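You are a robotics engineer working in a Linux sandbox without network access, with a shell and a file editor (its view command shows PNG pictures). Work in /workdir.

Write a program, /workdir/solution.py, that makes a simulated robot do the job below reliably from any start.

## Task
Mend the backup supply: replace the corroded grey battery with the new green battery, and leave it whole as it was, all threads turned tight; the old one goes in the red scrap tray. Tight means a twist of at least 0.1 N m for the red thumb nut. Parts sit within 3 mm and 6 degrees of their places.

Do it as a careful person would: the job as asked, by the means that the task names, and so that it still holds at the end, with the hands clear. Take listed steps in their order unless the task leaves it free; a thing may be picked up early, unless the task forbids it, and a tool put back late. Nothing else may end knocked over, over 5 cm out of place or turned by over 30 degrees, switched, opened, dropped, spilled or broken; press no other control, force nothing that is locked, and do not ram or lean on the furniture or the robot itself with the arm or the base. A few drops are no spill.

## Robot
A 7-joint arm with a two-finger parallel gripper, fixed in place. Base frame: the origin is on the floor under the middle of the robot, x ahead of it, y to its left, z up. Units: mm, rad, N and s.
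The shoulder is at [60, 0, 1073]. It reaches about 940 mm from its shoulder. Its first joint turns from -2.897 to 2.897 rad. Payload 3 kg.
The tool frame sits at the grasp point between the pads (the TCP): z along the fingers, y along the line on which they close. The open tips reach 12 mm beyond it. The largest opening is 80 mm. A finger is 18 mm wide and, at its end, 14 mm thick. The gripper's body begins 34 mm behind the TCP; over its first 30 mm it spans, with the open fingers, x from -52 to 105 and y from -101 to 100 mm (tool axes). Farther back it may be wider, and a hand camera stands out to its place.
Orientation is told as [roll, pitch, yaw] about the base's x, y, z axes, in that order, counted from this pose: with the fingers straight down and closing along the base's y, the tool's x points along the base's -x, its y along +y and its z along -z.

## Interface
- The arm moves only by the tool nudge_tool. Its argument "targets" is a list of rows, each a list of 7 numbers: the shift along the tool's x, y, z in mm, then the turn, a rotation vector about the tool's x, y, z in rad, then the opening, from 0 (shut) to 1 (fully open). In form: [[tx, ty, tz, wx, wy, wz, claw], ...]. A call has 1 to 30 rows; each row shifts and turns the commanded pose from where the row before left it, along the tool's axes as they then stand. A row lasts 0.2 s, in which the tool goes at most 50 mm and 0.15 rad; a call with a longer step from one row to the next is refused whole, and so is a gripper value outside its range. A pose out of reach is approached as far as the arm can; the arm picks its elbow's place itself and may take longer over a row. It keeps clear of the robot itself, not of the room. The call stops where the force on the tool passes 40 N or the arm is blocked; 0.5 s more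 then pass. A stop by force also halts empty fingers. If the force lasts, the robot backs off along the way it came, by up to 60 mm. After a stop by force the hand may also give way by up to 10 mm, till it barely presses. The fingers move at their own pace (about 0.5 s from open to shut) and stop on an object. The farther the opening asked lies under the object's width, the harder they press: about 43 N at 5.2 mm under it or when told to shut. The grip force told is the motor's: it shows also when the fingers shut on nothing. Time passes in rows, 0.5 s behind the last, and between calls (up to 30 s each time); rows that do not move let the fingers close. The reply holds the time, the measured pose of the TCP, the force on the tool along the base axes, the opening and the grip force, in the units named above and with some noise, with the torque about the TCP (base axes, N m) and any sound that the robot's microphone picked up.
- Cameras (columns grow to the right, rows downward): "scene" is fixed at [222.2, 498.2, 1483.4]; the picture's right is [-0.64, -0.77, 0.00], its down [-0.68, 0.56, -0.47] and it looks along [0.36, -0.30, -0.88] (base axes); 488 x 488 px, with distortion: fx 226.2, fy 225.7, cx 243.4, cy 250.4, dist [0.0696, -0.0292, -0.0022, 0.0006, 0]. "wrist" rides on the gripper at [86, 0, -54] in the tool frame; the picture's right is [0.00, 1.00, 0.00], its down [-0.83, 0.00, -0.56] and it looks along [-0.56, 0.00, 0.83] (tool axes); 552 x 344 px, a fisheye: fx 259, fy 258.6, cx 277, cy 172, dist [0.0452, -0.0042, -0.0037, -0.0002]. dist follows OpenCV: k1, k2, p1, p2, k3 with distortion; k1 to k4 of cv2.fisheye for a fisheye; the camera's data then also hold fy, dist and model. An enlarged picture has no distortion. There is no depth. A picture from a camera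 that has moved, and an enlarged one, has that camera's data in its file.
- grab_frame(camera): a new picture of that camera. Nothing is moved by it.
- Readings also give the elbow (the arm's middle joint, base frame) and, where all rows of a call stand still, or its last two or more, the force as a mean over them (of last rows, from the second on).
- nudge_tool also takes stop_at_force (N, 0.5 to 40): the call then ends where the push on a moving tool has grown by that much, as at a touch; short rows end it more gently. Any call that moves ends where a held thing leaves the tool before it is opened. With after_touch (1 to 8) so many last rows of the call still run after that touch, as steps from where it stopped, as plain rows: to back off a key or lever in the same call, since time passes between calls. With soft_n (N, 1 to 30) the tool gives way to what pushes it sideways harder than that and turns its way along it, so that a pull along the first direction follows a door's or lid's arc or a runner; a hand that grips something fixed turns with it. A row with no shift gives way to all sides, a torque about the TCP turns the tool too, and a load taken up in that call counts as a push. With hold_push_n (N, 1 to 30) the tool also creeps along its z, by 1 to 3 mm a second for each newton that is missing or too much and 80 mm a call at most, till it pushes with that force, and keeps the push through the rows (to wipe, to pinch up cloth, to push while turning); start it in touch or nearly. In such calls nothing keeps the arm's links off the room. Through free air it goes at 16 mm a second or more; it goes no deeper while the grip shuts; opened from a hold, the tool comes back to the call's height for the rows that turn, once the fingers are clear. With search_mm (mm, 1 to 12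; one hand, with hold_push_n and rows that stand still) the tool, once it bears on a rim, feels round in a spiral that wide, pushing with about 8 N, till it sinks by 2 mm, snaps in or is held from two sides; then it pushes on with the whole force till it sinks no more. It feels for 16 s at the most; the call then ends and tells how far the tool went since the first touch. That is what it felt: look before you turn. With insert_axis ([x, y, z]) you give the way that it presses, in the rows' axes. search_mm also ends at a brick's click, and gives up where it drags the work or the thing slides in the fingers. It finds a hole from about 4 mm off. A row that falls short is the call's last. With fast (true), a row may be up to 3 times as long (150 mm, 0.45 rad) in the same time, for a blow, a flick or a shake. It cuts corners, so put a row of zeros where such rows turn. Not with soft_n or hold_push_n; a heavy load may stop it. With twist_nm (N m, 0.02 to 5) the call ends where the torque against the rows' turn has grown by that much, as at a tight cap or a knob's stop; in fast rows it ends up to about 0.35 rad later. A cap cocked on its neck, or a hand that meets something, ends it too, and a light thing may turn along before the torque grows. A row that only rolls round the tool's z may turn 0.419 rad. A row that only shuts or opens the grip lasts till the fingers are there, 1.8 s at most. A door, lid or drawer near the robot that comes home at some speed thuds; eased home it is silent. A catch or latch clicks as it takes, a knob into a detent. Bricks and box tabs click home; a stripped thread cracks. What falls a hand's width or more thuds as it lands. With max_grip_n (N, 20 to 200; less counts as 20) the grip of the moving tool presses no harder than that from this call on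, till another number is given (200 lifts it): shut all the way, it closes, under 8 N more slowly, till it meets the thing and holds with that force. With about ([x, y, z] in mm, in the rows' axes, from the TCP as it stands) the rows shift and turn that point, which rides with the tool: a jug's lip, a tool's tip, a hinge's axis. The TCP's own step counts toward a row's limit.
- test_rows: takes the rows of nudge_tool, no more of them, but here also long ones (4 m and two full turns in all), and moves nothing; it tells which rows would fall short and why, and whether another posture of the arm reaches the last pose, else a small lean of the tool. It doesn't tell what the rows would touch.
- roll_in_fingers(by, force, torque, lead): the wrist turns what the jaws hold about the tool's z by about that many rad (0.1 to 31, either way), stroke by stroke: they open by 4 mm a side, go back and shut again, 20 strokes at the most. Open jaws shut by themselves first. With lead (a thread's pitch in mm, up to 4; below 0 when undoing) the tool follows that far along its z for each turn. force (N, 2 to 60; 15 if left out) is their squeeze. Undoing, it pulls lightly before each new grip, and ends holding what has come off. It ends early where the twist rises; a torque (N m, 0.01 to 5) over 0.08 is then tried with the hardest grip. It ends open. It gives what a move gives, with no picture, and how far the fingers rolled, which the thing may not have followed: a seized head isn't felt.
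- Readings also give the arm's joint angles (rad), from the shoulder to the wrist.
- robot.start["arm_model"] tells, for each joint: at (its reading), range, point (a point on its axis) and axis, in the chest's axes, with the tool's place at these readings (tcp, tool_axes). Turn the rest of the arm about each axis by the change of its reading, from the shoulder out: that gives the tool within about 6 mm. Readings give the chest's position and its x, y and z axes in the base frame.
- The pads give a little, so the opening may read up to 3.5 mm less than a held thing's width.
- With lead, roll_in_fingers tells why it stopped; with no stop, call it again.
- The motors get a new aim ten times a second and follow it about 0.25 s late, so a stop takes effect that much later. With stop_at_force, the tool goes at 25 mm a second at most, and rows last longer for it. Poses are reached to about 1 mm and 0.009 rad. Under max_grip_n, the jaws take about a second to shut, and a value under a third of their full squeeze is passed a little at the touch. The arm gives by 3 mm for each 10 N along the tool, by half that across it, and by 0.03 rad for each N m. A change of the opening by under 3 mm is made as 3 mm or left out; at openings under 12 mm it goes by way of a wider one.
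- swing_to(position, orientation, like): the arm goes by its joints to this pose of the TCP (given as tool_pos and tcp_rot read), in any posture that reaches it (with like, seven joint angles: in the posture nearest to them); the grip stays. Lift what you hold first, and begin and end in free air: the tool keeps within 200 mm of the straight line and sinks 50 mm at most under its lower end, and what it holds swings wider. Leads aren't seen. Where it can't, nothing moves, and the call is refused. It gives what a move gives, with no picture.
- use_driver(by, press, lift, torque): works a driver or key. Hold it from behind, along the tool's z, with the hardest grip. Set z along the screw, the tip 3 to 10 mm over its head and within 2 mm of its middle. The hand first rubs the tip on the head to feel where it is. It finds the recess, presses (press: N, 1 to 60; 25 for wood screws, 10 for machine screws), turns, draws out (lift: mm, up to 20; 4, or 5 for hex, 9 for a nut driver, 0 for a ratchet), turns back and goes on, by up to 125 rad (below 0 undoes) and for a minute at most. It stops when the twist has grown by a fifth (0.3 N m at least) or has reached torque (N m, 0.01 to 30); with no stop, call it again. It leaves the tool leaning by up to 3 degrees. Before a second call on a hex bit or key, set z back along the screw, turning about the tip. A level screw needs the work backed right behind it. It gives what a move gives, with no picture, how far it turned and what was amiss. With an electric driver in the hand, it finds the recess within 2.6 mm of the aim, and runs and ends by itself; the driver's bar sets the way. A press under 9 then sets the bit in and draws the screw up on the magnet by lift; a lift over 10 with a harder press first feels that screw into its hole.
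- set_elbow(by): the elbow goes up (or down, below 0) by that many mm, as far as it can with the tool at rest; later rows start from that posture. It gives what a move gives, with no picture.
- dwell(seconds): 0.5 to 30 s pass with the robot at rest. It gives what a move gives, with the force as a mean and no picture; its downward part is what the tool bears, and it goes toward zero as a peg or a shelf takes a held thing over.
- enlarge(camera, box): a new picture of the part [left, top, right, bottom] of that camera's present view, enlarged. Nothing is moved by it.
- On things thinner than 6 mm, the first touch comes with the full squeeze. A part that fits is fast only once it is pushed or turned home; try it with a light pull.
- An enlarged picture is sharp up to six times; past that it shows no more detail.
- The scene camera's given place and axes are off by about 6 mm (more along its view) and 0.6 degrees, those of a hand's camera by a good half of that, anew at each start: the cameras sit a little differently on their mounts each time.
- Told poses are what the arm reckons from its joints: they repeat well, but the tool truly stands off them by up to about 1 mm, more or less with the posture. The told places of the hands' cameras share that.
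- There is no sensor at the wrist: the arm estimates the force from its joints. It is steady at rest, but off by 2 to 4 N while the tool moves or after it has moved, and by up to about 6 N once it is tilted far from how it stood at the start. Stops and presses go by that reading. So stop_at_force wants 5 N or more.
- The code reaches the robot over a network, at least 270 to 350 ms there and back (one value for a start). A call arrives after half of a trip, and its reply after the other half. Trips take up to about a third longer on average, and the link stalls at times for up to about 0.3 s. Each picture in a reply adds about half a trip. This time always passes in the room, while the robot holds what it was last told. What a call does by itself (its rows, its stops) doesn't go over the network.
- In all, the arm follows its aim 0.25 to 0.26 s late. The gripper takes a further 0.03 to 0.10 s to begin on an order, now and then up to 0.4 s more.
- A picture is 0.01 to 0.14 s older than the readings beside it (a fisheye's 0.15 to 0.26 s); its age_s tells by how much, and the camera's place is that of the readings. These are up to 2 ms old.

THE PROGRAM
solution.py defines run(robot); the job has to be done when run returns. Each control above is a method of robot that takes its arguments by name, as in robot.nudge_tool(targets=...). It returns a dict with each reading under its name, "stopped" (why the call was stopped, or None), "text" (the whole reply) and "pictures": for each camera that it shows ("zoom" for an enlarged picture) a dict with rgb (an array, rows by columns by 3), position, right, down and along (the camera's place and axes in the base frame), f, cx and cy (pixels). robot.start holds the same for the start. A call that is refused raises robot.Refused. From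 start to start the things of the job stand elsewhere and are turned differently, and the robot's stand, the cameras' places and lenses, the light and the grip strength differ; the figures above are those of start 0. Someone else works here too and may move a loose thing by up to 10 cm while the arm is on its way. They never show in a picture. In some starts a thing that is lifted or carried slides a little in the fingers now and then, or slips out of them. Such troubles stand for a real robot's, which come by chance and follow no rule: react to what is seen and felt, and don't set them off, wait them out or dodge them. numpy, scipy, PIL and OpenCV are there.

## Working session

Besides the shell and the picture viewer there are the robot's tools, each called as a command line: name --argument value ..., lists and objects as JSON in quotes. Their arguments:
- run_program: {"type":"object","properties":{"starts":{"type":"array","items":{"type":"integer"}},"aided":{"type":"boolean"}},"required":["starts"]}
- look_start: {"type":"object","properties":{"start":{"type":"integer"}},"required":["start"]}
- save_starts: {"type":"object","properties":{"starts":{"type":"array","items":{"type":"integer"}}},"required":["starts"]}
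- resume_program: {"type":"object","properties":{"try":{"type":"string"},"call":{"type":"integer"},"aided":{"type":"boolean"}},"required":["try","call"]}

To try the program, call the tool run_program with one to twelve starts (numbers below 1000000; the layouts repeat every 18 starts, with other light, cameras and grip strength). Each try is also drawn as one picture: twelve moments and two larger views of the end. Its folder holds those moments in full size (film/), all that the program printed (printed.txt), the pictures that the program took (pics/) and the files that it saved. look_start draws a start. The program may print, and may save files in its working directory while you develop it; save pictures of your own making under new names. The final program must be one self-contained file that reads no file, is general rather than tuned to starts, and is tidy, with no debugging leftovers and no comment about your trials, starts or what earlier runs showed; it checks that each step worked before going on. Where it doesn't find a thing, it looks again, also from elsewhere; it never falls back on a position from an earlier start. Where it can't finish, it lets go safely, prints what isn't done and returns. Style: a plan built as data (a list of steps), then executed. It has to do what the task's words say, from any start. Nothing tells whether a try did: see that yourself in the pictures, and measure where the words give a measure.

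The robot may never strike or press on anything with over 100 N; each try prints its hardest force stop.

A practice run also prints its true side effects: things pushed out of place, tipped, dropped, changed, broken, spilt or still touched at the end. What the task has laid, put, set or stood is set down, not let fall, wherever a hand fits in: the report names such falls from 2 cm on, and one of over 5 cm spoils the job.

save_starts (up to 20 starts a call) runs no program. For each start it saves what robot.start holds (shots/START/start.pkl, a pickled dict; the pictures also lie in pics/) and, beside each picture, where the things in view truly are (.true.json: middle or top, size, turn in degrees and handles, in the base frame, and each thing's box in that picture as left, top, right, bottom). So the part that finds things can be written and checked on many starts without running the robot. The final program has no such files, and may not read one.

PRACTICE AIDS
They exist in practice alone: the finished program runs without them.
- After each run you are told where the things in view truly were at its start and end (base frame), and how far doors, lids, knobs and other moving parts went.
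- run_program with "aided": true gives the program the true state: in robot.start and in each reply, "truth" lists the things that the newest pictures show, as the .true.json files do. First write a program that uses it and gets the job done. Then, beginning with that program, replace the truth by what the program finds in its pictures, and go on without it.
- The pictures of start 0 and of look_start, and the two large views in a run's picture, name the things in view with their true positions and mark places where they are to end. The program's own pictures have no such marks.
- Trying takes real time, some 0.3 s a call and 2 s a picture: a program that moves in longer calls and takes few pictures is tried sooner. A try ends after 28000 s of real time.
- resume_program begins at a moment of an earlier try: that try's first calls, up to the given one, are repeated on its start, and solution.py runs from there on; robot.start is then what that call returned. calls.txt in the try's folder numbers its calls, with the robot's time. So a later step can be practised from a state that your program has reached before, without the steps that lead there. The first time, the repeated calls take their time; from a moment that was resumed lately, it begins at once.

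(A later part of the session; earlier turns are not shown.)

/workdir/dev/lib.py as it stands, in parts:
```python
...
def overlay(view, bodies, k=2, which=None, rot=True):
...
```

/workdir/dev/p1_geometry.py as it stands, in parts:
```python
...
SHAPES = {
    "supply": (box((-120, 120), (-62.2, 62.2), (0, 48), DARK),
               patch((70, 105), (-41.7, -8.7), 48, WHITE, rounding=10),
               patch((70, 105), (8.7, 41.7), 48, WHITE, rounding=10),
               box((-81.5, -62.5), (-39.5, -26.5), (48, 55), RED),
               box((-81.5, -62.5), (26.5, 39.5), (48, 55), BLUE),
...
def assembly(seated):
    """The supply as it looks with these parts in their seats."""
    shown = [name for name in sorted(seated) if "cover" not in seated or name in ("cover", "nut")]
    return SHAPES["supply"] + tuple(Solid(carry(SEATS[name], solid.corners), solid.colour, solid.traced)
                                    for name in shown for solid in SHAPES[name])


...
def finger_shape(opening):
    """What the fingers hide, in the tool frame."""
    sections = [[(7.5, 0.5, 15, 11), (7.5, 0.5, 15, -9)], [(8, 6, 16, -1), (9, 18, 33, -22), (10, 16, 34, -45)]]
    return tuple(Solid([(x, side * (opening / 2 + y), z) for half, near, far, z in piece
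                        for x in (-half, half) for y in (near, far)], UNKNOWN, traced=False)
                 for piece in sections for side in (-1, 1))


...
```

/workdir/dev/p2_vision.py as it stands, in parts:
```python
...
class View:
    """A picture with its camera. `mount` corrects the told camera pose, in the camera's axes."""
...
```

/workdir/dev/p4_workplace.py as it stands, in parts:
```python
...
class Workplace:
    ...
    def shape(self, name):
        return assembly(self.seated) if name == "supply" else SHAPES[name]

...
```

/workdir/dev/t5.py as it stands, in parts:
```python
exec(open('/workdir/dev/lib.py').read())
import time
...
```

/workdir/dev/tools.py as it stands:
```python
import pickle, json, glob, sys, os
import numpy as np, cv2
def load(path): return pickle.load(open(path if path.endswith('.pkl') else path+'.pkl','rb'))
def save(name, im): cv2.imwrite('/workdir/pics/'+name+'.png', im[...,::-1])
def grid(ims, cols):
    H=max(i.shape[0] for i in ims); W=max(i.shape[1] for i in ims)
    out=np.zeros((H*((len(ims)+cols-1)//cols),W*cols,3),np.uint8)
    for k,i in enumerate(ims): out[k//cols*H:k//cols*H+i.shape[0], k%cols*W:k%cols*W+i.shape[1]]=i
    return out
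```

```bash
cd /workdir; cut -c1-230 runs/015_start4/log.txt | tail -n +151 | grep -v "'n': 1, 'sum': \[-\?0\.[0-9][0-9]" | grep -v "reach 12.0 q 0.[01]" | cut -c1-200 | head -130
```

```text
  #96 t347.0 nudge {'stop_at_force': 8.0, 'n': 10, 'sum': [-0.04, -0.64, 28.38, 0.0, -0.0, 0.01], 'o': 38} -> [427.4, 411.5, 827.4] [0.002, 0.003, 0.611] F[0.1, -2.0, 2.0] M[0.15, -0.08, -0.01] w37.7 
  #101 t352.5 nudge {'n': 1, 'sum': [0.0, 0.0, 0.0, 0.0, 0.0, 0.0], 'o': 0} -> [427.0, 412.3, 827.5] [0.003, -0.003, 0.618] F[0.0, -0.6, 0.1] M[0.09, -0.08, 0.14] w17.1 j7 0.471  {'mean force': [-0.39
  #102 t355.8 nudge {'n': 12, 'sum': [-0.05, 0.05, -16.0, -0.0, -0.0, -0.0], 'o': 0} -> [426.8, 412.2, 843.1] [0.005, -0.002, 0.616] F[0.6, -1.7, 0.0] M[0.01, -0.04, 0.05] w17.1 j7 0.45  {'heard': 'po
  #103 t358.0 nudge {'n': 7, 'sum': [-0.38, 0.24, -66.02, 0.0, -0.0, -0.0], 'o': 0} -> [427.6, 412.7, 909.2] [-0.003, -0.003, 0.616] F[-0.7, -2.8, 0.0] M[0.27, -0.02, -0.1] w17.1 j7 0.379  
      parking link [360.0 560.0 740.0|0.0 0.0 -54.7] room 106 (0.1s)
  #104 t360.4 nudge {'n': 7, 'sum': [-29.93, 159.28, -0.03, -0.0, 0.0, 0.0], 'o': 0} -> [359.4, 560.9, 909.2] [0.003, 0.0, 0.614] F[0.1, -2.3, -1.0] M[0.14, 0.01, 0.01] w17.1 j7 0.67  
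  #105 picture 24 wrist
      held link sup 0.58 tool in part [-0.1 -0.9 40.6|0.0 -2.2 90.5] err 0.5 0.9 -0.9 yaw -0.3 tilt 0
      parking link [320.0 660.0 740.0|0.0 0.0 -55.3] room 114 (0.1s)
  #106 t363.0 nudge {'n': 5, 'sum': [-24.01, 103.84, -0.83, 0.0, -0.04, -0.0], 'o': 0} -> [319.1, 658.8, 911.3] [-0.004, -0.035, 0.616] F[0.0, -2.2, 0.2] M[0.17, 0.03, 0.04] w17.1 j7 0.813  
  #107 picture 25 wrist
      held link sup 0.63 tool in part [0.2 -0.2 39.5|0.0 -0.4 90.3] err -0.4 0.4 0.4 yaw 0.0 tilt 2
      parking link [360.0 560.0 740.0|0.0 0.0 -55.0] room 106 (0.1s)
  #108 t365.6 nudge {'n': 5, 'sum': [23.95, -104.52, 1.51, -0.0, 0.03, 0.0], 'o': 0} -> [359.7, 559.2, 908.0] [0.0, -0.012, 0.618] F[-0.7, -1.3, 0.7] M[-0.02, 0.13, -0.01] w17.1 j7 0.681  
  #109 picture 26 wrist
      held link sup 0.52 tool in part [0.1 -1.2 40.5|0.0 -2.3 90.7] err 0.1 0.6 -1.0 yaw -0.3 tilt 0
  #110 t371.9 nudge {'stop_at_force': 8.0, 'n': 24, 'sum': [3.57, 0.33, 119.44, -0.0, -0.03, -0.01], 'o': 0} -> [358.8, 559.8, 788.8] [0.007, -0.036, 0.625] F[-1.6, -0.3, 1.0] M[-0.04, -0.45, -0.06] w
  #112 t374.0 nudge {'n': 1, 'sum': [-0.4, 0.36, -0.48, -0.0, 0.0, 0.0], 'o': 0} -> [359.7, 558.8, 789.0] [-0.002, -0.035, 0.618] F[0.2, -1.0, 0.0] M[0.1, -0.21, -0.03] w17.1 j7 0.777  
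  #114 t376.1 nudge {'n': 1, 'sum': [0.5, -0.72, -0.52, -0.0, 0.01, -0.01], 'o': 0} -> [359.2, 559.3, 788.0] [0.004, -0.037, 0.625] F[-0.4, -3.0, 1.5] M[0.29, -0.16, -0.1] w17.1 j7 0.768  
  #115 t378.8 nudge {'stop_at_force': 6.0, 'n': 12, 'sum': [0.82, -0.05, 17.48, 0.0, -0.0, 0.0], 'o': 0} -> [358.6, 559.5, 780.9] [0.004, -0.04, 0.628] F[0.8, -2.0, 0.8] M[0.14, -0.01, 0.06] w17.1 j7 
      landed 0.40 over
  #116 t380.1 nudge {'n': 1, 'sum': [0.0, 0.0, 0.0, 0.0, 0.0, 0.0], 'o': 34} -> [358.5, 559.5, 780.8] [0.004, -0.04, 0.628] F[0.7, -1.9, 0.1] M[0.16, -0.03, 0.06] w34.2 j7 0.775  {'mean force': [0.74,
  #117 t382.5 nudge {'n': 8, 'sum': [-4.17, 0.42, -104.1, -0.0, 0.0, -0.0], 'o': 34} -> [359.2, 559.1, 884.7] [0.004, -0.04, 0.628] F[-0.3, -2.7, 1.0] M[0.24, -0.22, -0.08] w34.2 j7 0.696  
  #118 picture 27 wrist
      match link reach 4.0 q 0.70 sup 0.84 [357.0 558.8 740.0|0.0 -0.0 -54.2] moved 2.88 err -1.0 0.8 0.5 yaw -0.2 tilt 0 (0.0s)
== put the old battery in the scrap tray (call 118, t 382.5)
  #119 t388.0 nudge {'n': 20, 'sum': [134.2, -107.5, 25.91, 0.17, 0.22, -1.56], 'o': 34} -> [444.4, 385.8, 884.7] [0.0, 0.302, 2.183] F[-0.5, -0.1, -0.5] M[-0.16, -0.06, -0.08] w34.2 j7 -0.852  
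  #120 t389.2 nudge {'n': 1, 'sum': [0.0, 0.0, 0.0, 0.0, 0.0, 0.0], 'o': 63} -> [444.5, 385.9, 884.7] [0.0, 0.302, 2.182] F[-0.8, -0.1, -0.4] M[-0.15, -0.07, -0.08] w63.2 j7 -0.852  {'mean force': [-0
  #121 picture 28 wrist
      match supply reach 4.0 q 0.63 sup 0.85 [467.4 353.7 740.3|-0.0 0.1 -54.8] moved 0.70 err -0.6 0.7 0.8 yaw 0.2 tilt 0 (0.1s)
  #122 t392.9 nudge {'stop_at_force': 8.0, 'n': 11, 'sum': [-15.35, -0.25, 47.97, -0.0, -0.0, -0.0], 'o': 63} -> [443.9, 386.6, 834.2] [0.0, 0.302, 2.182] F[-1.3, 0.5, 1.1] M[-0.12, -0.07, -0.21] w63.
  #123 picture 29 wrist
      match supply reach 4.0 q 0.57 sup 0.80 [467.2 353.4 740.4|-0.0 -0.0 -54.8] moved 0.36 err -0.8 0.5 0.9 yaw 0.2 tilt 0 (0.1s)
  #127 t397.8 nudge {'n': 1, 'sum': [-0.5, 0.08, -0.46, 0.0, -0.0, -0.0], 'o': 63} -> [444.1, 386.2, 835.2] [0.0, 0.297, 2.189] F[0.5, -1.8, -0.8] M[0.1, 0.12, -0.03] w63.2 j7 -0.775  
  #128 t400.6 nudge {'stop_at_force': 8.0, 'n': 10, 'sum': [-8.4, -0.05, 27.56, -0.0, 0.0, 0.0], 'o': 63} -> [444.5, 385.6, 805.5] [0.002, 0.304, 2.183] F[0.4, -1.6, 0.9] M[0.13, 0.01, -0.19] w63.2 j7
  #133 t406.6 nudge {'n': 1, 'sum': [0.0, 0.0, 0.0, 0.0, 0.0, 0.0], 'o': 0} -> [444.3, 386.5, 806.6] [-0.005, 0.297, 2.187] F[-1.6, -1.8, 1.0] M[0.07, 0.02, -0.08] w42.9 j7 -0.724  {'mean force': [-0.
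  #134 t410.0 nudge {'n': 12, 'sum': [4.68, -0.08, -15.3, -0.0, 0.0, 0.0], 'o': 0} -> [444.2, 386.2, 822.2] [-0.004, 0.297, 2.187] F[0.6, -0.9, -6.5] M[0.05, 0.06, -0.09] w42.9 j7 -0.749  
  #135 t412.9 nudge {'n': 10, 'sum': [27.34, -0.65, -89.98, 0.0, -0.0, -0.0], 'o': 0} -> [444.9, 387.5, 916.3] [-0.005, 0.299, 2.187] F[-0.9, -1.4, -6.4] M[-0.03, -0.15, -0.19] w42.9 j7 -0.913  
  #136 t417.1 nudge {'n': 17, 'sum': [291.33, -17.24, 78.92, 0.31, -0.0, -1.17], 'o': 0} -> [748.7, 281.3, 914.6] [-0.002, 0.293, -2.89] F[-1.2, -1.2, -4.4] M[0.03, -0.05, -0.2] w42.9 j7 -2.571  
  #137 picture 30 wrist
      held old battery sup 0.72 tool in part [0.8 0.2 46.2|0.1 16.1 -179.7] err -0.8 0.0 0.7 yaw 0.1 tilt 0
      match tray reach 4.0 q 0.78 sup 1.00 [749.0 283.3 740.0|0.0 -0.0 -45.1] moved 0.96 err -1.0 0.3 0.5 yaw -0.1 tilt 0 (0.0s)
  #138 t423.4 nudge {'stop_at_force': 8.0, 'n': 24, 'sum': [-31.44, -2.0, 112.06, 0.0, -0.01, -0.01], 'o': 0} -> [750.6, 283.9, 797.9] [0.0, 0.285, -2.873] F[-0.2, -2.2, -3.9] M[0.22, -0.11, 0.06] w42
  #143 t430.1 nudge {'stop_at_force': 6.0, 'n': 12, 'sum': [-4.96, -0.58, 17.07, 0.0, 0.0, 0.0], 'o': 0} -> [750.1, 284.1, 791.6] [0.002, 0.281, -2.873] F[0.6, 0.0, -3.6] M[0.06, 0.08, 0.04] w42.9 j7 
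      landed 1.38 over
  #144 t431.3 nudge {'n': 1, 'sum': [0.0, 0.0, 0.0, 0.0, 0.0, 0.0], 'o': 59} -> [749.9, 284.0, 791.9] [0.0, 0.281, -2.873] F[1.3, -2.0, 0.6] M[0.23, 0.21, 0.02] w58.9 j7 -2.519  {'mean force': [0.83, 
  #145 t433.6 nudge {'n': 7, 'sum': [25.66, -0.0, -88.88, 0.0, 0.0, -0.0], 'o': 59} -> [750.0, 283.9, 884.0] [0.002, 0.281, -2.873] F[0.4, -1.4, 1.1] M[0.13, 0.09, -0.07] w58.9 j7 -2.578  
== put the new battery in (call 145, t 433.6)
  #146 t438.3 nudge {'n': 19, 'sum': [-227.48, -154.8, -43.69, -0.28, -0.06, 1.35], 'o': 59} -> [577.8, 532.6, 885.1] [-0.002, 0.199, 2.03] F[2.0, -1.0, 0.0] M[-0.09, 0.26, -0.04] w58.9 j7 -0.949  
  #147 t439.3 nudge {'n': 1, 'sum': [0.0, 0.0, 0.0, 0.0, 0.0, 0.0], 'o': 63} -> [578.1, 532.6, 885.1] [-0.002, 0.199, 2.032] F[1.9, -1.1, 0.0] M[-0.08, 0.26, -0.04] w62.9 j7 -0.951  {'mean force': [1.
  #148 picture 31 wrist
      match new battery reach 4.0 q 0.68 sup 0.91 [577.4 532.1 740.1|-0.0 -0.0 -63.5] moved 0.49 err -0.6 0.1 0.4 yaw 0.5 tilt 0 (0.0s)
  #149 t443.7 nudge {'stop_at_force': 8.0, 'n': 15, 'sum': [-13.94, 0.88, 69.64, -0.0, 0.0, -0.0], 'o': 63} -> [576.2, 530.9, 814.9] [-0.002, 0.199, 2.032] F[1.6, -1.1, -1.5] M[-0.02, 0.18, -0.06] w62
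  #150 picture 32 wrist
      match new battery reach 4.0 q 0.68 sup 0.88 [577.0 532.2 740.3|-0.0 -0.0 -63.6] moved 0.46 err -1.0 0.2 0.6 yaw 0.4 tilt 0 (0.0s)
  #155 t451.4 nudge {'stop_at_force': 8.0, 'n': 10, 'sum': [-5.15, -0.3, 27.47, 0.0, -0.01, 0.0], 'o': 63} -> [577.1, 532.6, 787.2] [-0.005, 0.204, 2.03] F[-1.4, -1.6, -0.8] M[0.06, -0.13, -0.09] w62.
  #160 t457.4 nudge {'n': 1, 'sum': [0.0, 0.0, 0.0, 0.0, 0.0, 0.0], 'o': 0} -> [577.4, 531.8, 786.2] [-0.002, 0.204, 2.03] F[1.2, -0.2, 0.1] M[-0.13, 0.19, -0.23] w42.9 j7 -0.916  {'mean force': [1.32
  #161 t460.7 nudge {'n': 12, 'sum': [3.24, -0.03, -15.67, 0.0, 0.0, 0.0], 'o': 0} -> [577.1, 531.6, 801.9] [-0.002, 0.204, 2.03] F[0.6, -2.4, -8.0] M[0.08, -0.1, -0.06] w42.9 j7 -0.92  
  #162 t464.0 nudge {'n': 12, 'sum': [23.12, -0.58, -111.97, 0.0, 0.0, 0.0], 'o': 0} -> [577.4, 531.6, 916.6] [-0.002, 0.204, 2.03] F[-0.3, -1.8, -7.9] M[-0.04, 0.01, -0.17] w42.9 j7 -0.967  
  #163 t466.6 nudge {'n': 9, 'sum': [57.44, 188.07, 12.19, 0.03, -0.0, -0.15], 'o': 0} -> [444.4, 386.0, 916.3] [0.003, 0.2, 2.18] F[0.4, -0.3, -3.8] M[0.06, 0.15, -0.01] w42.9 j7 -1.019  
  #164 picture 33 wrist
      held new battery sup 0.62 tool in part [1.3 0.5 45.5|-0.0 11.1 -180.0] err -0.7 0.6 1.1 yaw -0.2 tilt 0
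      match supply reach 4.0 q 0.69 sup 0.97 [467.3 353.9 740.4|-0.0 -0.0 -54.9] moved 0.52 err -0.7 1.0 0.9 yaw 0.1 tilt 0 (0.0s)
  #165 t470.9 nudge {'stop_at_force': 8.0, 'n': 14, 'sum': [-12.83, -0.92, 67.11, 0.0, -0.01, -0.0], 'o': 0} -> [446.2, 386.4, 847.7] [-0.002, 0.196, 2.187] F[1.5, -1.1, -4.4] M[0.11, 0.22, -0.03] w42
  #166 picture 34 wrist
      held new battery sup 0.63 tool in part [0.9 0.8 46.0|0.0 10.3 -180.0] err -0.8 0.4 -0.0 yaw 0.3 tilt 0
      match supply reach 4.0 q 0.68 sup 0.89 [467.3 353.5 740.5|-0.0 -0.0 -54.8] moved 0.41 err -0.7 0.6 1.0 yaw 0.2 tilt 0 (0.1s)
  #171 t477.1 nudge {'stop_at_force': 8.0, 'n': 2, 'sum': [-2.23, -0.72, 9.59, -0.0, 0.0, 0.0], 'o': 0} -> [444.9, 387.0, 838.3] [-0.002, 0.189, 2.187] F[0.8, -2.4, -4.4] M[0.13, 0.2, -0.14] w42.9 j7 
  #172 t478.2 nudge {'n': 1, 'sum': [1.18, 0.07, 0.06, -0.0, -0.01, 0.0], 'o': 0} -> [445.6, 385.8, 838.4] [0.007, 0.178, 2.189] F[-0.8, -1.3, -4.0] M[-0.03, -0.09, -0.16] w42.9 j7 -0.922  
  #173 t479.3 nudge {'n': 1, 'sum': [-0.2, -0.06, -0.1, 0.01, 0.0, 0.0], 'o': 0} -> [445.5, 385.6, 837.9] [-0.002, 0.178, 2.176] F[0.7, -0.9, -6.2] M[-0.05, 0.07, -0.17] w42.9 j7 -0.904  
  #176 t487.4 nudge {'stop_at_force': 8.0, 'n': 29, 'sum': [-7.88, -0.51, 41.5, -0.0, -0.01, 0.0], 'o': 0} -> [444.6, 386.3, 806.5] [0.0, 0.181, 2.187] F[1.2, -1.0, -5.4] M[-0.05, 0.1, -0.07] w42.9 j7
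      landed 0.04 over
  #177 t488.6 nudge {'n': 1, 'sum': [0.0, 0.0, 0.0, 0.0, 0.0, 0.0], 'o': 59} -> [444.7, 386.4, 806.8] [0.0, 0.181, 2.187] F[0.1, -3.1, -0.1] M[0.16, 0.01, -0.15] w58.9 j7 -0.859  {'mean force': [0.29,
  #178 t490.6 nudge {'n': 6, 'sum': [14.03, 0.0, -76.68, 0.0, -0.0, -0.0], 'o': 59} -> [444.4, 386.1, 885.4] [0.0, 0.181, 2.187] F[0.3, 2.0, -1.4] M[-0.35, 0.01, -0.22] w58.9 j7 -0.988  
== plug the link in (call 178, t 490.6)
  #179 t495.3 nudge {'n': 19, 'sum': [-144.7, 95.71, -17.97, -0.11, -0.12, 1.56], 'o': 59} -> [357.0, 558.8, 884.5] [0.0, 0.005, 0.63] F[-0.2, -2.0, -0.4] M[0.05, -0.05, -0.18] w58.9 j7 0.62  
  #180 t496.8 nudge {'n': 1, 'sum': [0.0, 0.0, 0.0, 0.0, 0.0, 0.0], 'o': 38} -> [357.1, 558.8, 884.6] [0.0, 0.005, 0.621] F[-0.6, -1.6, 0.0] M[0.05, -0.13, -0.18] w38.0 j7 0.627  {'mean force': [-0.68
  #181 picture 35 wrist
      match link reach 4.0 q 0.71 sup 0.86 [357.0 558.4 740.0|0.0 -0.0 -54.2] moved 0.38 err -1.0 0.4 0.5 yaw -0.2 tilt 0 (0.0s)
  #182 t501.6 nudge {'stop_at_force': 8.0, 'n': 16, 'sum': [0.1, -0.25, 77.61, 0.0, -0.01, -0.0], 'o': 38} -> [357.6, 559.7, 806.3] [0.0, 0.0, 0.627] F[0.7, -3.2, 1.6] M[0.25, 0.0, -0.05] w38.0 j7 0.6
  #183 picture 36 wrist
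      match link reach 4.0 q 0.65 sup 0.87 [357.7 558.9 740.0|0.0 -0.0 -54.2] moved 0.88 err -0.3 0.9 0.5 yaw -0.2 tilt 0 (0.0s)
  #186 t505.3 nudge {'n': 1, 'sum': [0.1, 0.36, 0.18, 0.0, -0.0, 0.0], 'o': 38} -> [357.3, 559.5, 807.0] [0.0, 0.0, 0.618] F[0.9, -2.0, 0.6] M[0.18, -0.03, -0.25] w38.0 j7 0.672  
  #187 t506.4 nudge {'n': 1, 'sum': [0.0, -0.7, -0.02, 0.0, -0.0, -0.01], 'o': 38} -> [358.1, 558.5, 806.8] [0.0, 0.002, 0.627] F[1.0, -1.9, 1.6] M[0.04, 0.05, -0.19] w38.0 j7 0.663  
  #188 t509.2 nudge {'stop_at_force': 8.0, 'n': 10, 'sum': [0.04, 0.58, 27.78, 0.0, -0.0, 0.0], 'o': 38} -> [357.5, 559.3, 779.4] [0.0, 0.002, 0.627] F[-1.1, -1.7, -0.8] M[0.02, -0.07, -0.16] w38.0 j7
  #193 t514.8 nudge {'n': 1, 'sum': [0.0, 0.0, 0.0, 0.0, 0.0, 0.0], 'o': 0} -> [357.9, 558.4, 778.8] [0.0, 0.0, 0.626] F[0.3, -1.8, 0.5] M[0.1, -0.04, -0.11] w17.1 j7 0.675  {'mean force': [0.3, -1.74
  #194 t518.0 nudge {'n': 12, 'sum': [0.0, -0.0, -16.0, 0.0, 0.0, -0.0], 'o': 0} -> [357.7, 558.8, 794.8] [0.0, 0.002, 0.626] F[0.3, -1.7, -1.5] M[0.05, 0.04, -0.16] w17.1 j7 0.668  
  #195 t521.3 nudge {'n': 12, 'sum': [0.2, -0.44, -114.2, 0.0, -0.0, -0.0], 'o': 0} -> [358.4, 557.8, 908.5] [0.0, 0.002, 0.626] F[-0.7, -1.7, -0.1] M[0.06, -0.06, -0.01] w17.1 j7 0.606  
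  #196 t523.5 nudge {'n': 7, 'sum': [29.68, -157.46, -0.44, 0.0, -0.0, 0.01], 'o': 0} -> [425.4, 412.3, 909.0] [0.002, -0.002, 0.613] F[-0.3, -1.8, 0.1] M[-0.06, -0.13, 0.01] w17.1 j7 0.33  
  #197 picture 37 wrist
      held link sup 0.77 tool in part [0.6 -0.4 38.7|0.0 -0.1 90.0] err 0.4 1.0 -0.2 yaw 0.1 tilt 0
      match supply reach 4.0 q 0.59 sup 0.79 [467.3 353.6 740.2|-0.0 -0.0 -54.8] moved 0.26 err -0.7 0.6 0.7 yaw 0.2 tilt 0 (0.1s)
  #198 t527.5 nudge {'stop_at_force': 8.0, 'n': 12, 'sum': [0.16, -0.74, 57.1, 0.0, 0.0, -0.0], 'o': 0} -> [426.1, 411.6, 851.2] [0.002, -0.002, 0.613] F[0.6, -2.2, 0.6] M[0.05, 0.15, 0.0] w17.1 j7 0.
  #199 picture 38 wrist
      held link sup 0.68 tool in part [0.3 -0.4 38.8|-0.1 -1.9 90.4] err -0.2 0.8 -0.1 yaw -0.2 tilt 0
      match supply reach 4.0 q 0.54 sup 0.72 [467.6 353.5 740.2|-0.0 0.0 -54.8] moved 0.31 err -0.4 0.5 0.7 yaw 0.2 tilt 0 (0.1s)
      match supply reach 12.0 q 0.54 sup 0.72 [467.6 353.6 740.1|-0.0 0.0 -54.8] moved 7.52 err -0.4 0.5 0.6 yaw 0.2 tilt 0 (0.1s)
  #204 t534.4 nudge {'stop_at_force': 8.0, 'n': 3, 'sum': [0.09, -0.68, 13.67, 0.0, 0.0, 0.0], 'o': 0} -> [425.9, 412.4, 837.6] [0.0, -0.033, 0.622] F[-0.5, -2.9, 1.5] M[0.13, -0.09, 0.07] w17.1 j7 0.
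  #207 t537.6 nudge {'n': 1, 'sum': [-0.5, -0.44, 0.88, 0.0, 0.0, 0.0], 'o': 0} -> [426.1, 412.4, 837.4] [-0.009, -0.033, 0.613] F[1.0, -2.2, 0.6] M[0.11, 0.09, 0.05] w17.1 j7 0.424  
  #209 t541.7 nudge {'stop_at_force': 6.0, 'n': 15, 'sum': [0.1, 0.73, 21.47, 0.0, 0.0, 0.0], 'o': 0} -> [425.8, 411.5, 828.3] [0.0, -0.033, 0.621] F[1.3, -0.9, 1.9] M[0.02, 0.1, 0.09] w17.1 j7 0.414 
      landed 1.26 over
  #210 t544.9 nudge {'hold_push_n': 30, 'soft_n': 3, 'n': 12, 'sum': [0.0, 0.0, 0.0, 0.0, 0.0, 0.0], 'o': 0} -> [426.7, 412.1, 826.7] [0.0, -0.03, 0.622] F[-2.0, -3.5, 30.5] M[-0.07, -0.03, 0.07] w17.
  #211 t547.8 nudge {'hold_push_n': 2, 'soft_n': 3, 'n': 10, 'sum': [0.0, 0.0, 0.0, 0.0, 0.0, 0.0], 'o': 0} -> [426.5, 412.0, 826.7] [0.0, -0.029, 0.623] F[0.6, -1.9, 0.7] M[0.07, -0.07, -0.13] w17.1 
  #212 t549.1 nudge {'n': 1, 'sum': [0.0, 0.0, 0.0, 0.0, 0.0, 0.0], 'o': 34} -> [426.5, 412.0, 826.7] [0.0, -0.029, 0.623] F[0.3, -2.5, 1.0] M[0.09, -0.07, 0.06] w34.2 j7 0.408  {'mean force': [0.42, 
  #213 t550.9 nudge {'n': 5, 'sum': [-1.74, 0.0, -59.97, -0.0, -0.0, -0.0], 'o': 34} -> [426.3, 411.3, 886.8] [0.0, -0.029, 0.623] F[0.1, -2.3, -1.7] M[0.13, 0.01, -0.06] w34.2 j7 0.347  
== put the cover on (call 213, t 550.9)
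  #214 t555.4 nudge {'n': 18, 'sum': [-40.65, 253.83, -0.57, -0.02, 0.02, -1.56], 'o': 34} -> [161.5, 516.8, 885.5] [-0.002, -0.003, 2.185] F[0.6, -3.9, 0.6] M[0.31, 0.03, 0.11] w34.2 j7 -0.564  
  #215 t556.5 nudge {'n': 1, 'sum': [0.0, 0.0, 0.0, 0.0, 0.0, 0.0], 'o': 36} -> [161.8, 516.7, 885.6] [-0.002, -0.005, 2.185] F[0.8, -3.8, 0.6] M[0.29, 0.05, 0.11] w34.2 j7 -0.564  {'mean force': [0.6
  #216 picture 39 wrist
      match cover reach 4.0 q 0.26 sup 0.36 [158.7 518.8 740.0|-0.0 -0.0 124.9] moved 1.51 err -2.3 -1.2 0.5 yaw 179.9 tilt 0 (0.1s)
      match cover reach 12.0 q 0.29 sup 0.38 [158.7 518.8 740.0|0.0 0.0 -55.0] moved 3.83 err -2.3 -1.2 0.5 yaw -0.0 tilt 0 (0.1s)
      match cover reach 12.0 q 0.26 sup 0.35 [158.7 518.8 740.0|-0.0 -0.0 124.9] moved 3.85 err -2.3 -1.2 0.5 yaw 179.9 tilt 0 (0.1s)
  #217 t560.0 nudge {'n': 9, 'sum': [40.39, 22.39, -74.53, 0.0, 0.01, 0.8], 'o': 36} -> [150.4, 470.5, 959.4] [0.0, -0.002, 1.386] F[0.1, -1.5, -0.1] M[0.16, 0.07, -0.17] w34.2 j7 -0.047  
  #218 picture 40 wrist
      match cover reach 4.0 q 0.40 sup 0.58 [160.5 519.6 740.0|-0.0 0.0 125.0] moved 0.50 err -0.5 -0.4 0.5 yaw -180.0 tilt 0 (0.0s)
      match cover reach 12.0 q 0.42 sup 0.61 [160.4 519.6 740.0|0.0 0.0 -54.9] moved 2.68 err -0.6 -0.4 0.5 yaw 0.1 tilt 0 (0.1s)
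      match cover reach 12.0 q 0.39 sup 0.57 [160.5 519.6 740.0|-0.0 0.0 125.0] moved 2.76 err -0.5 -0.4 0.5 yaw -180.0 tilt 0 (0.1s)
  #219 t563.9 nudge {'n': 9, 'sum': [-48.25, -16.0, 74.46, -0.0, 0.0, -0.8], 'o': 36} -> [158.7, 522.2, 884.4] [0.003, 0.007, 2.176] F[-1.9, -1.8, 0.9] M[0.12, -0.29, -0.04] w34.2 j7 -0.536  
  #220 t564.9 nudge {'n': 1, 'sum': [0.0, 0.0, 0.0, 0.0, 0.0, 0.0], 'o': 36} -> [158.8, 522.1, 884.5] [0.003, 0.007, 2.174] F[-2.0, -1.8, 0.9] M[0.11, -0.3, -0.03] w34.2 j7 -0.534  {'mean force': [-1.
  #221 picture 41 wrist
      match cover reach 4.0 q 0.17 sup 0.22 [158.4 518.9 740.0|0.0 -0.0 -54.9] moved 2.17 err -2.6 -1.1 0.5 yaw 0.1 tilt 0 (0.0s)
  #222 t568.5 nudge {'n': 9, 'sum': [46.9, 20.33, -75.29, 0.0, -0.01, 0.79], 'o': 36} -> [151.3, 469.6, 960.0] [0.0, -0.007, 1.386] F[-0.5, 0.1, 0.5] M[-0.05, -0.1, -0.07] w34.2 j7 -0.056  
  #223 picture 42 wrist
      match cover reach 4.0 q 0.43 sup 0.61 [160.4 519.8 740.0|0.0 0.0 -54.9] moved 0.12 err -0.6 -0.2 0.5 yaw 0.1 tilt 0 (0.1s)
      match cover reach 12.0 q 0.43 sup 0.61 [160.4 519.8 740.0|0.0 0.0 -55.0] moved 2.35 err -0.6 -0.2 0.5 yaw 0.0 tilt 0 (0.0s)
      match cover reach 12.0 q 0.40 sup 0.58 [160.5 519.7 740.0|-0.0 -0.0 125.0] moved 2.40 err -0.5 -0.3 0.5 yaw -180.0 tilt 0 (0.0s)
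  #224 t572.2 nudge {'n': 9, 'sum': [-49.15, -15.25, 75.21, -0.0, 0.01, -0.8], 'o': 36} -> [158.5, 522.3, 884.5] [0.004, 0.002, 2.184] F[-0.3, -3.1, 0.2] M[0.18, -0.16, -0.13] w34.2 j7 -0.543  
  #225 t573.2 nudge {'n': 1, 'sum': [0.0, 0.0, 0.0, 0.0, 0.0, 0.0], 'o': 36} -> [158.6, 522.2, 884.6] [0.002, 0.002, 2.182] F[-0.2, -3.1, 0.5] M[0.18, -0.14, -0.14] w34.2 j7 -0.541  {'mean force': [-0
  #226 picture 43 wrist
      match cover reach 4.0 q 0.16 sup 0.21 [158.4 518.7 740.0|0.0 -0.0 -54.9] moved 2.31 err -2.6 -1.3 0.5 yaw 0.1 tilt 0 (0.1s)
```

```bash
cd /workdir; cat >> dev/lib.py <<'E'
def rec(run, k):
    d = load(glob.glob(f'/workdir/runs/{run:03d}_*')[0] + f'/v{k:03d}') if isinstance(run,int) else load(run+f'/v{k:03d}')
    d['picture']['rgb'] = cv2.imdecode(d['picture']['png'], cv2.IMREAD_COLOR); st = d['after']
    v = View(d['picture'], st['mount'] if d['cam'] == 'wrist' else None)
    bodies = {n: (assembly(st['seated']) if n == 'supply' else SHAPES[n], p) for n, p in st['loose'].items()}
    if d['cam'] == 'wrist': v.hand = [(finger_shape(round(d['width'])), d['tool'])]
    if st['held']: bodies[st['held']] = (SHAPES[st['held']], d['tool'] @ st['in_hand'])
    return v, bodies, d
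E
cat > dev/ov.py <<'E'
exec(open('/workdir/dev/lib.py').read())
# usage: ov.py cols scale run:k ...
ims=[]
for a in sys.argv[3:]:
    run,ks=a.split(':')
    for k in ks.split(','):
        v,b,d=rec(int(run),int(k)); B=list(b.values())
        im=overlay(v,B+v.hand,k=2,which=range(len(B)),rot=d['cam']=='wrist') if not os.environ.get('RAW') else cv2.resize(np.ascontiguousarray(v.raw.astype(np.uint8)[::-1,::-1] if d['cam']=='wrist' else v.raw.astype(np.uint8)),None,fx=2,fy=2)
        sc=float(sys.argv[2])/2; im=cv2.resize(im,None,fx=sc,fy=sc,interpolation=cv2.INTER_AREA); cv2.putText(im,f'{run}:{k}',(5,im.shape[0]-8),0,0.6,(255,255,0),2); ims.append(im)
save('m',grid(ims,int(sys.argv[1])))
E
python3 dev/ov.py 2 1.6 15:13,17,20,21,22,23
```

```text
(no output)
```

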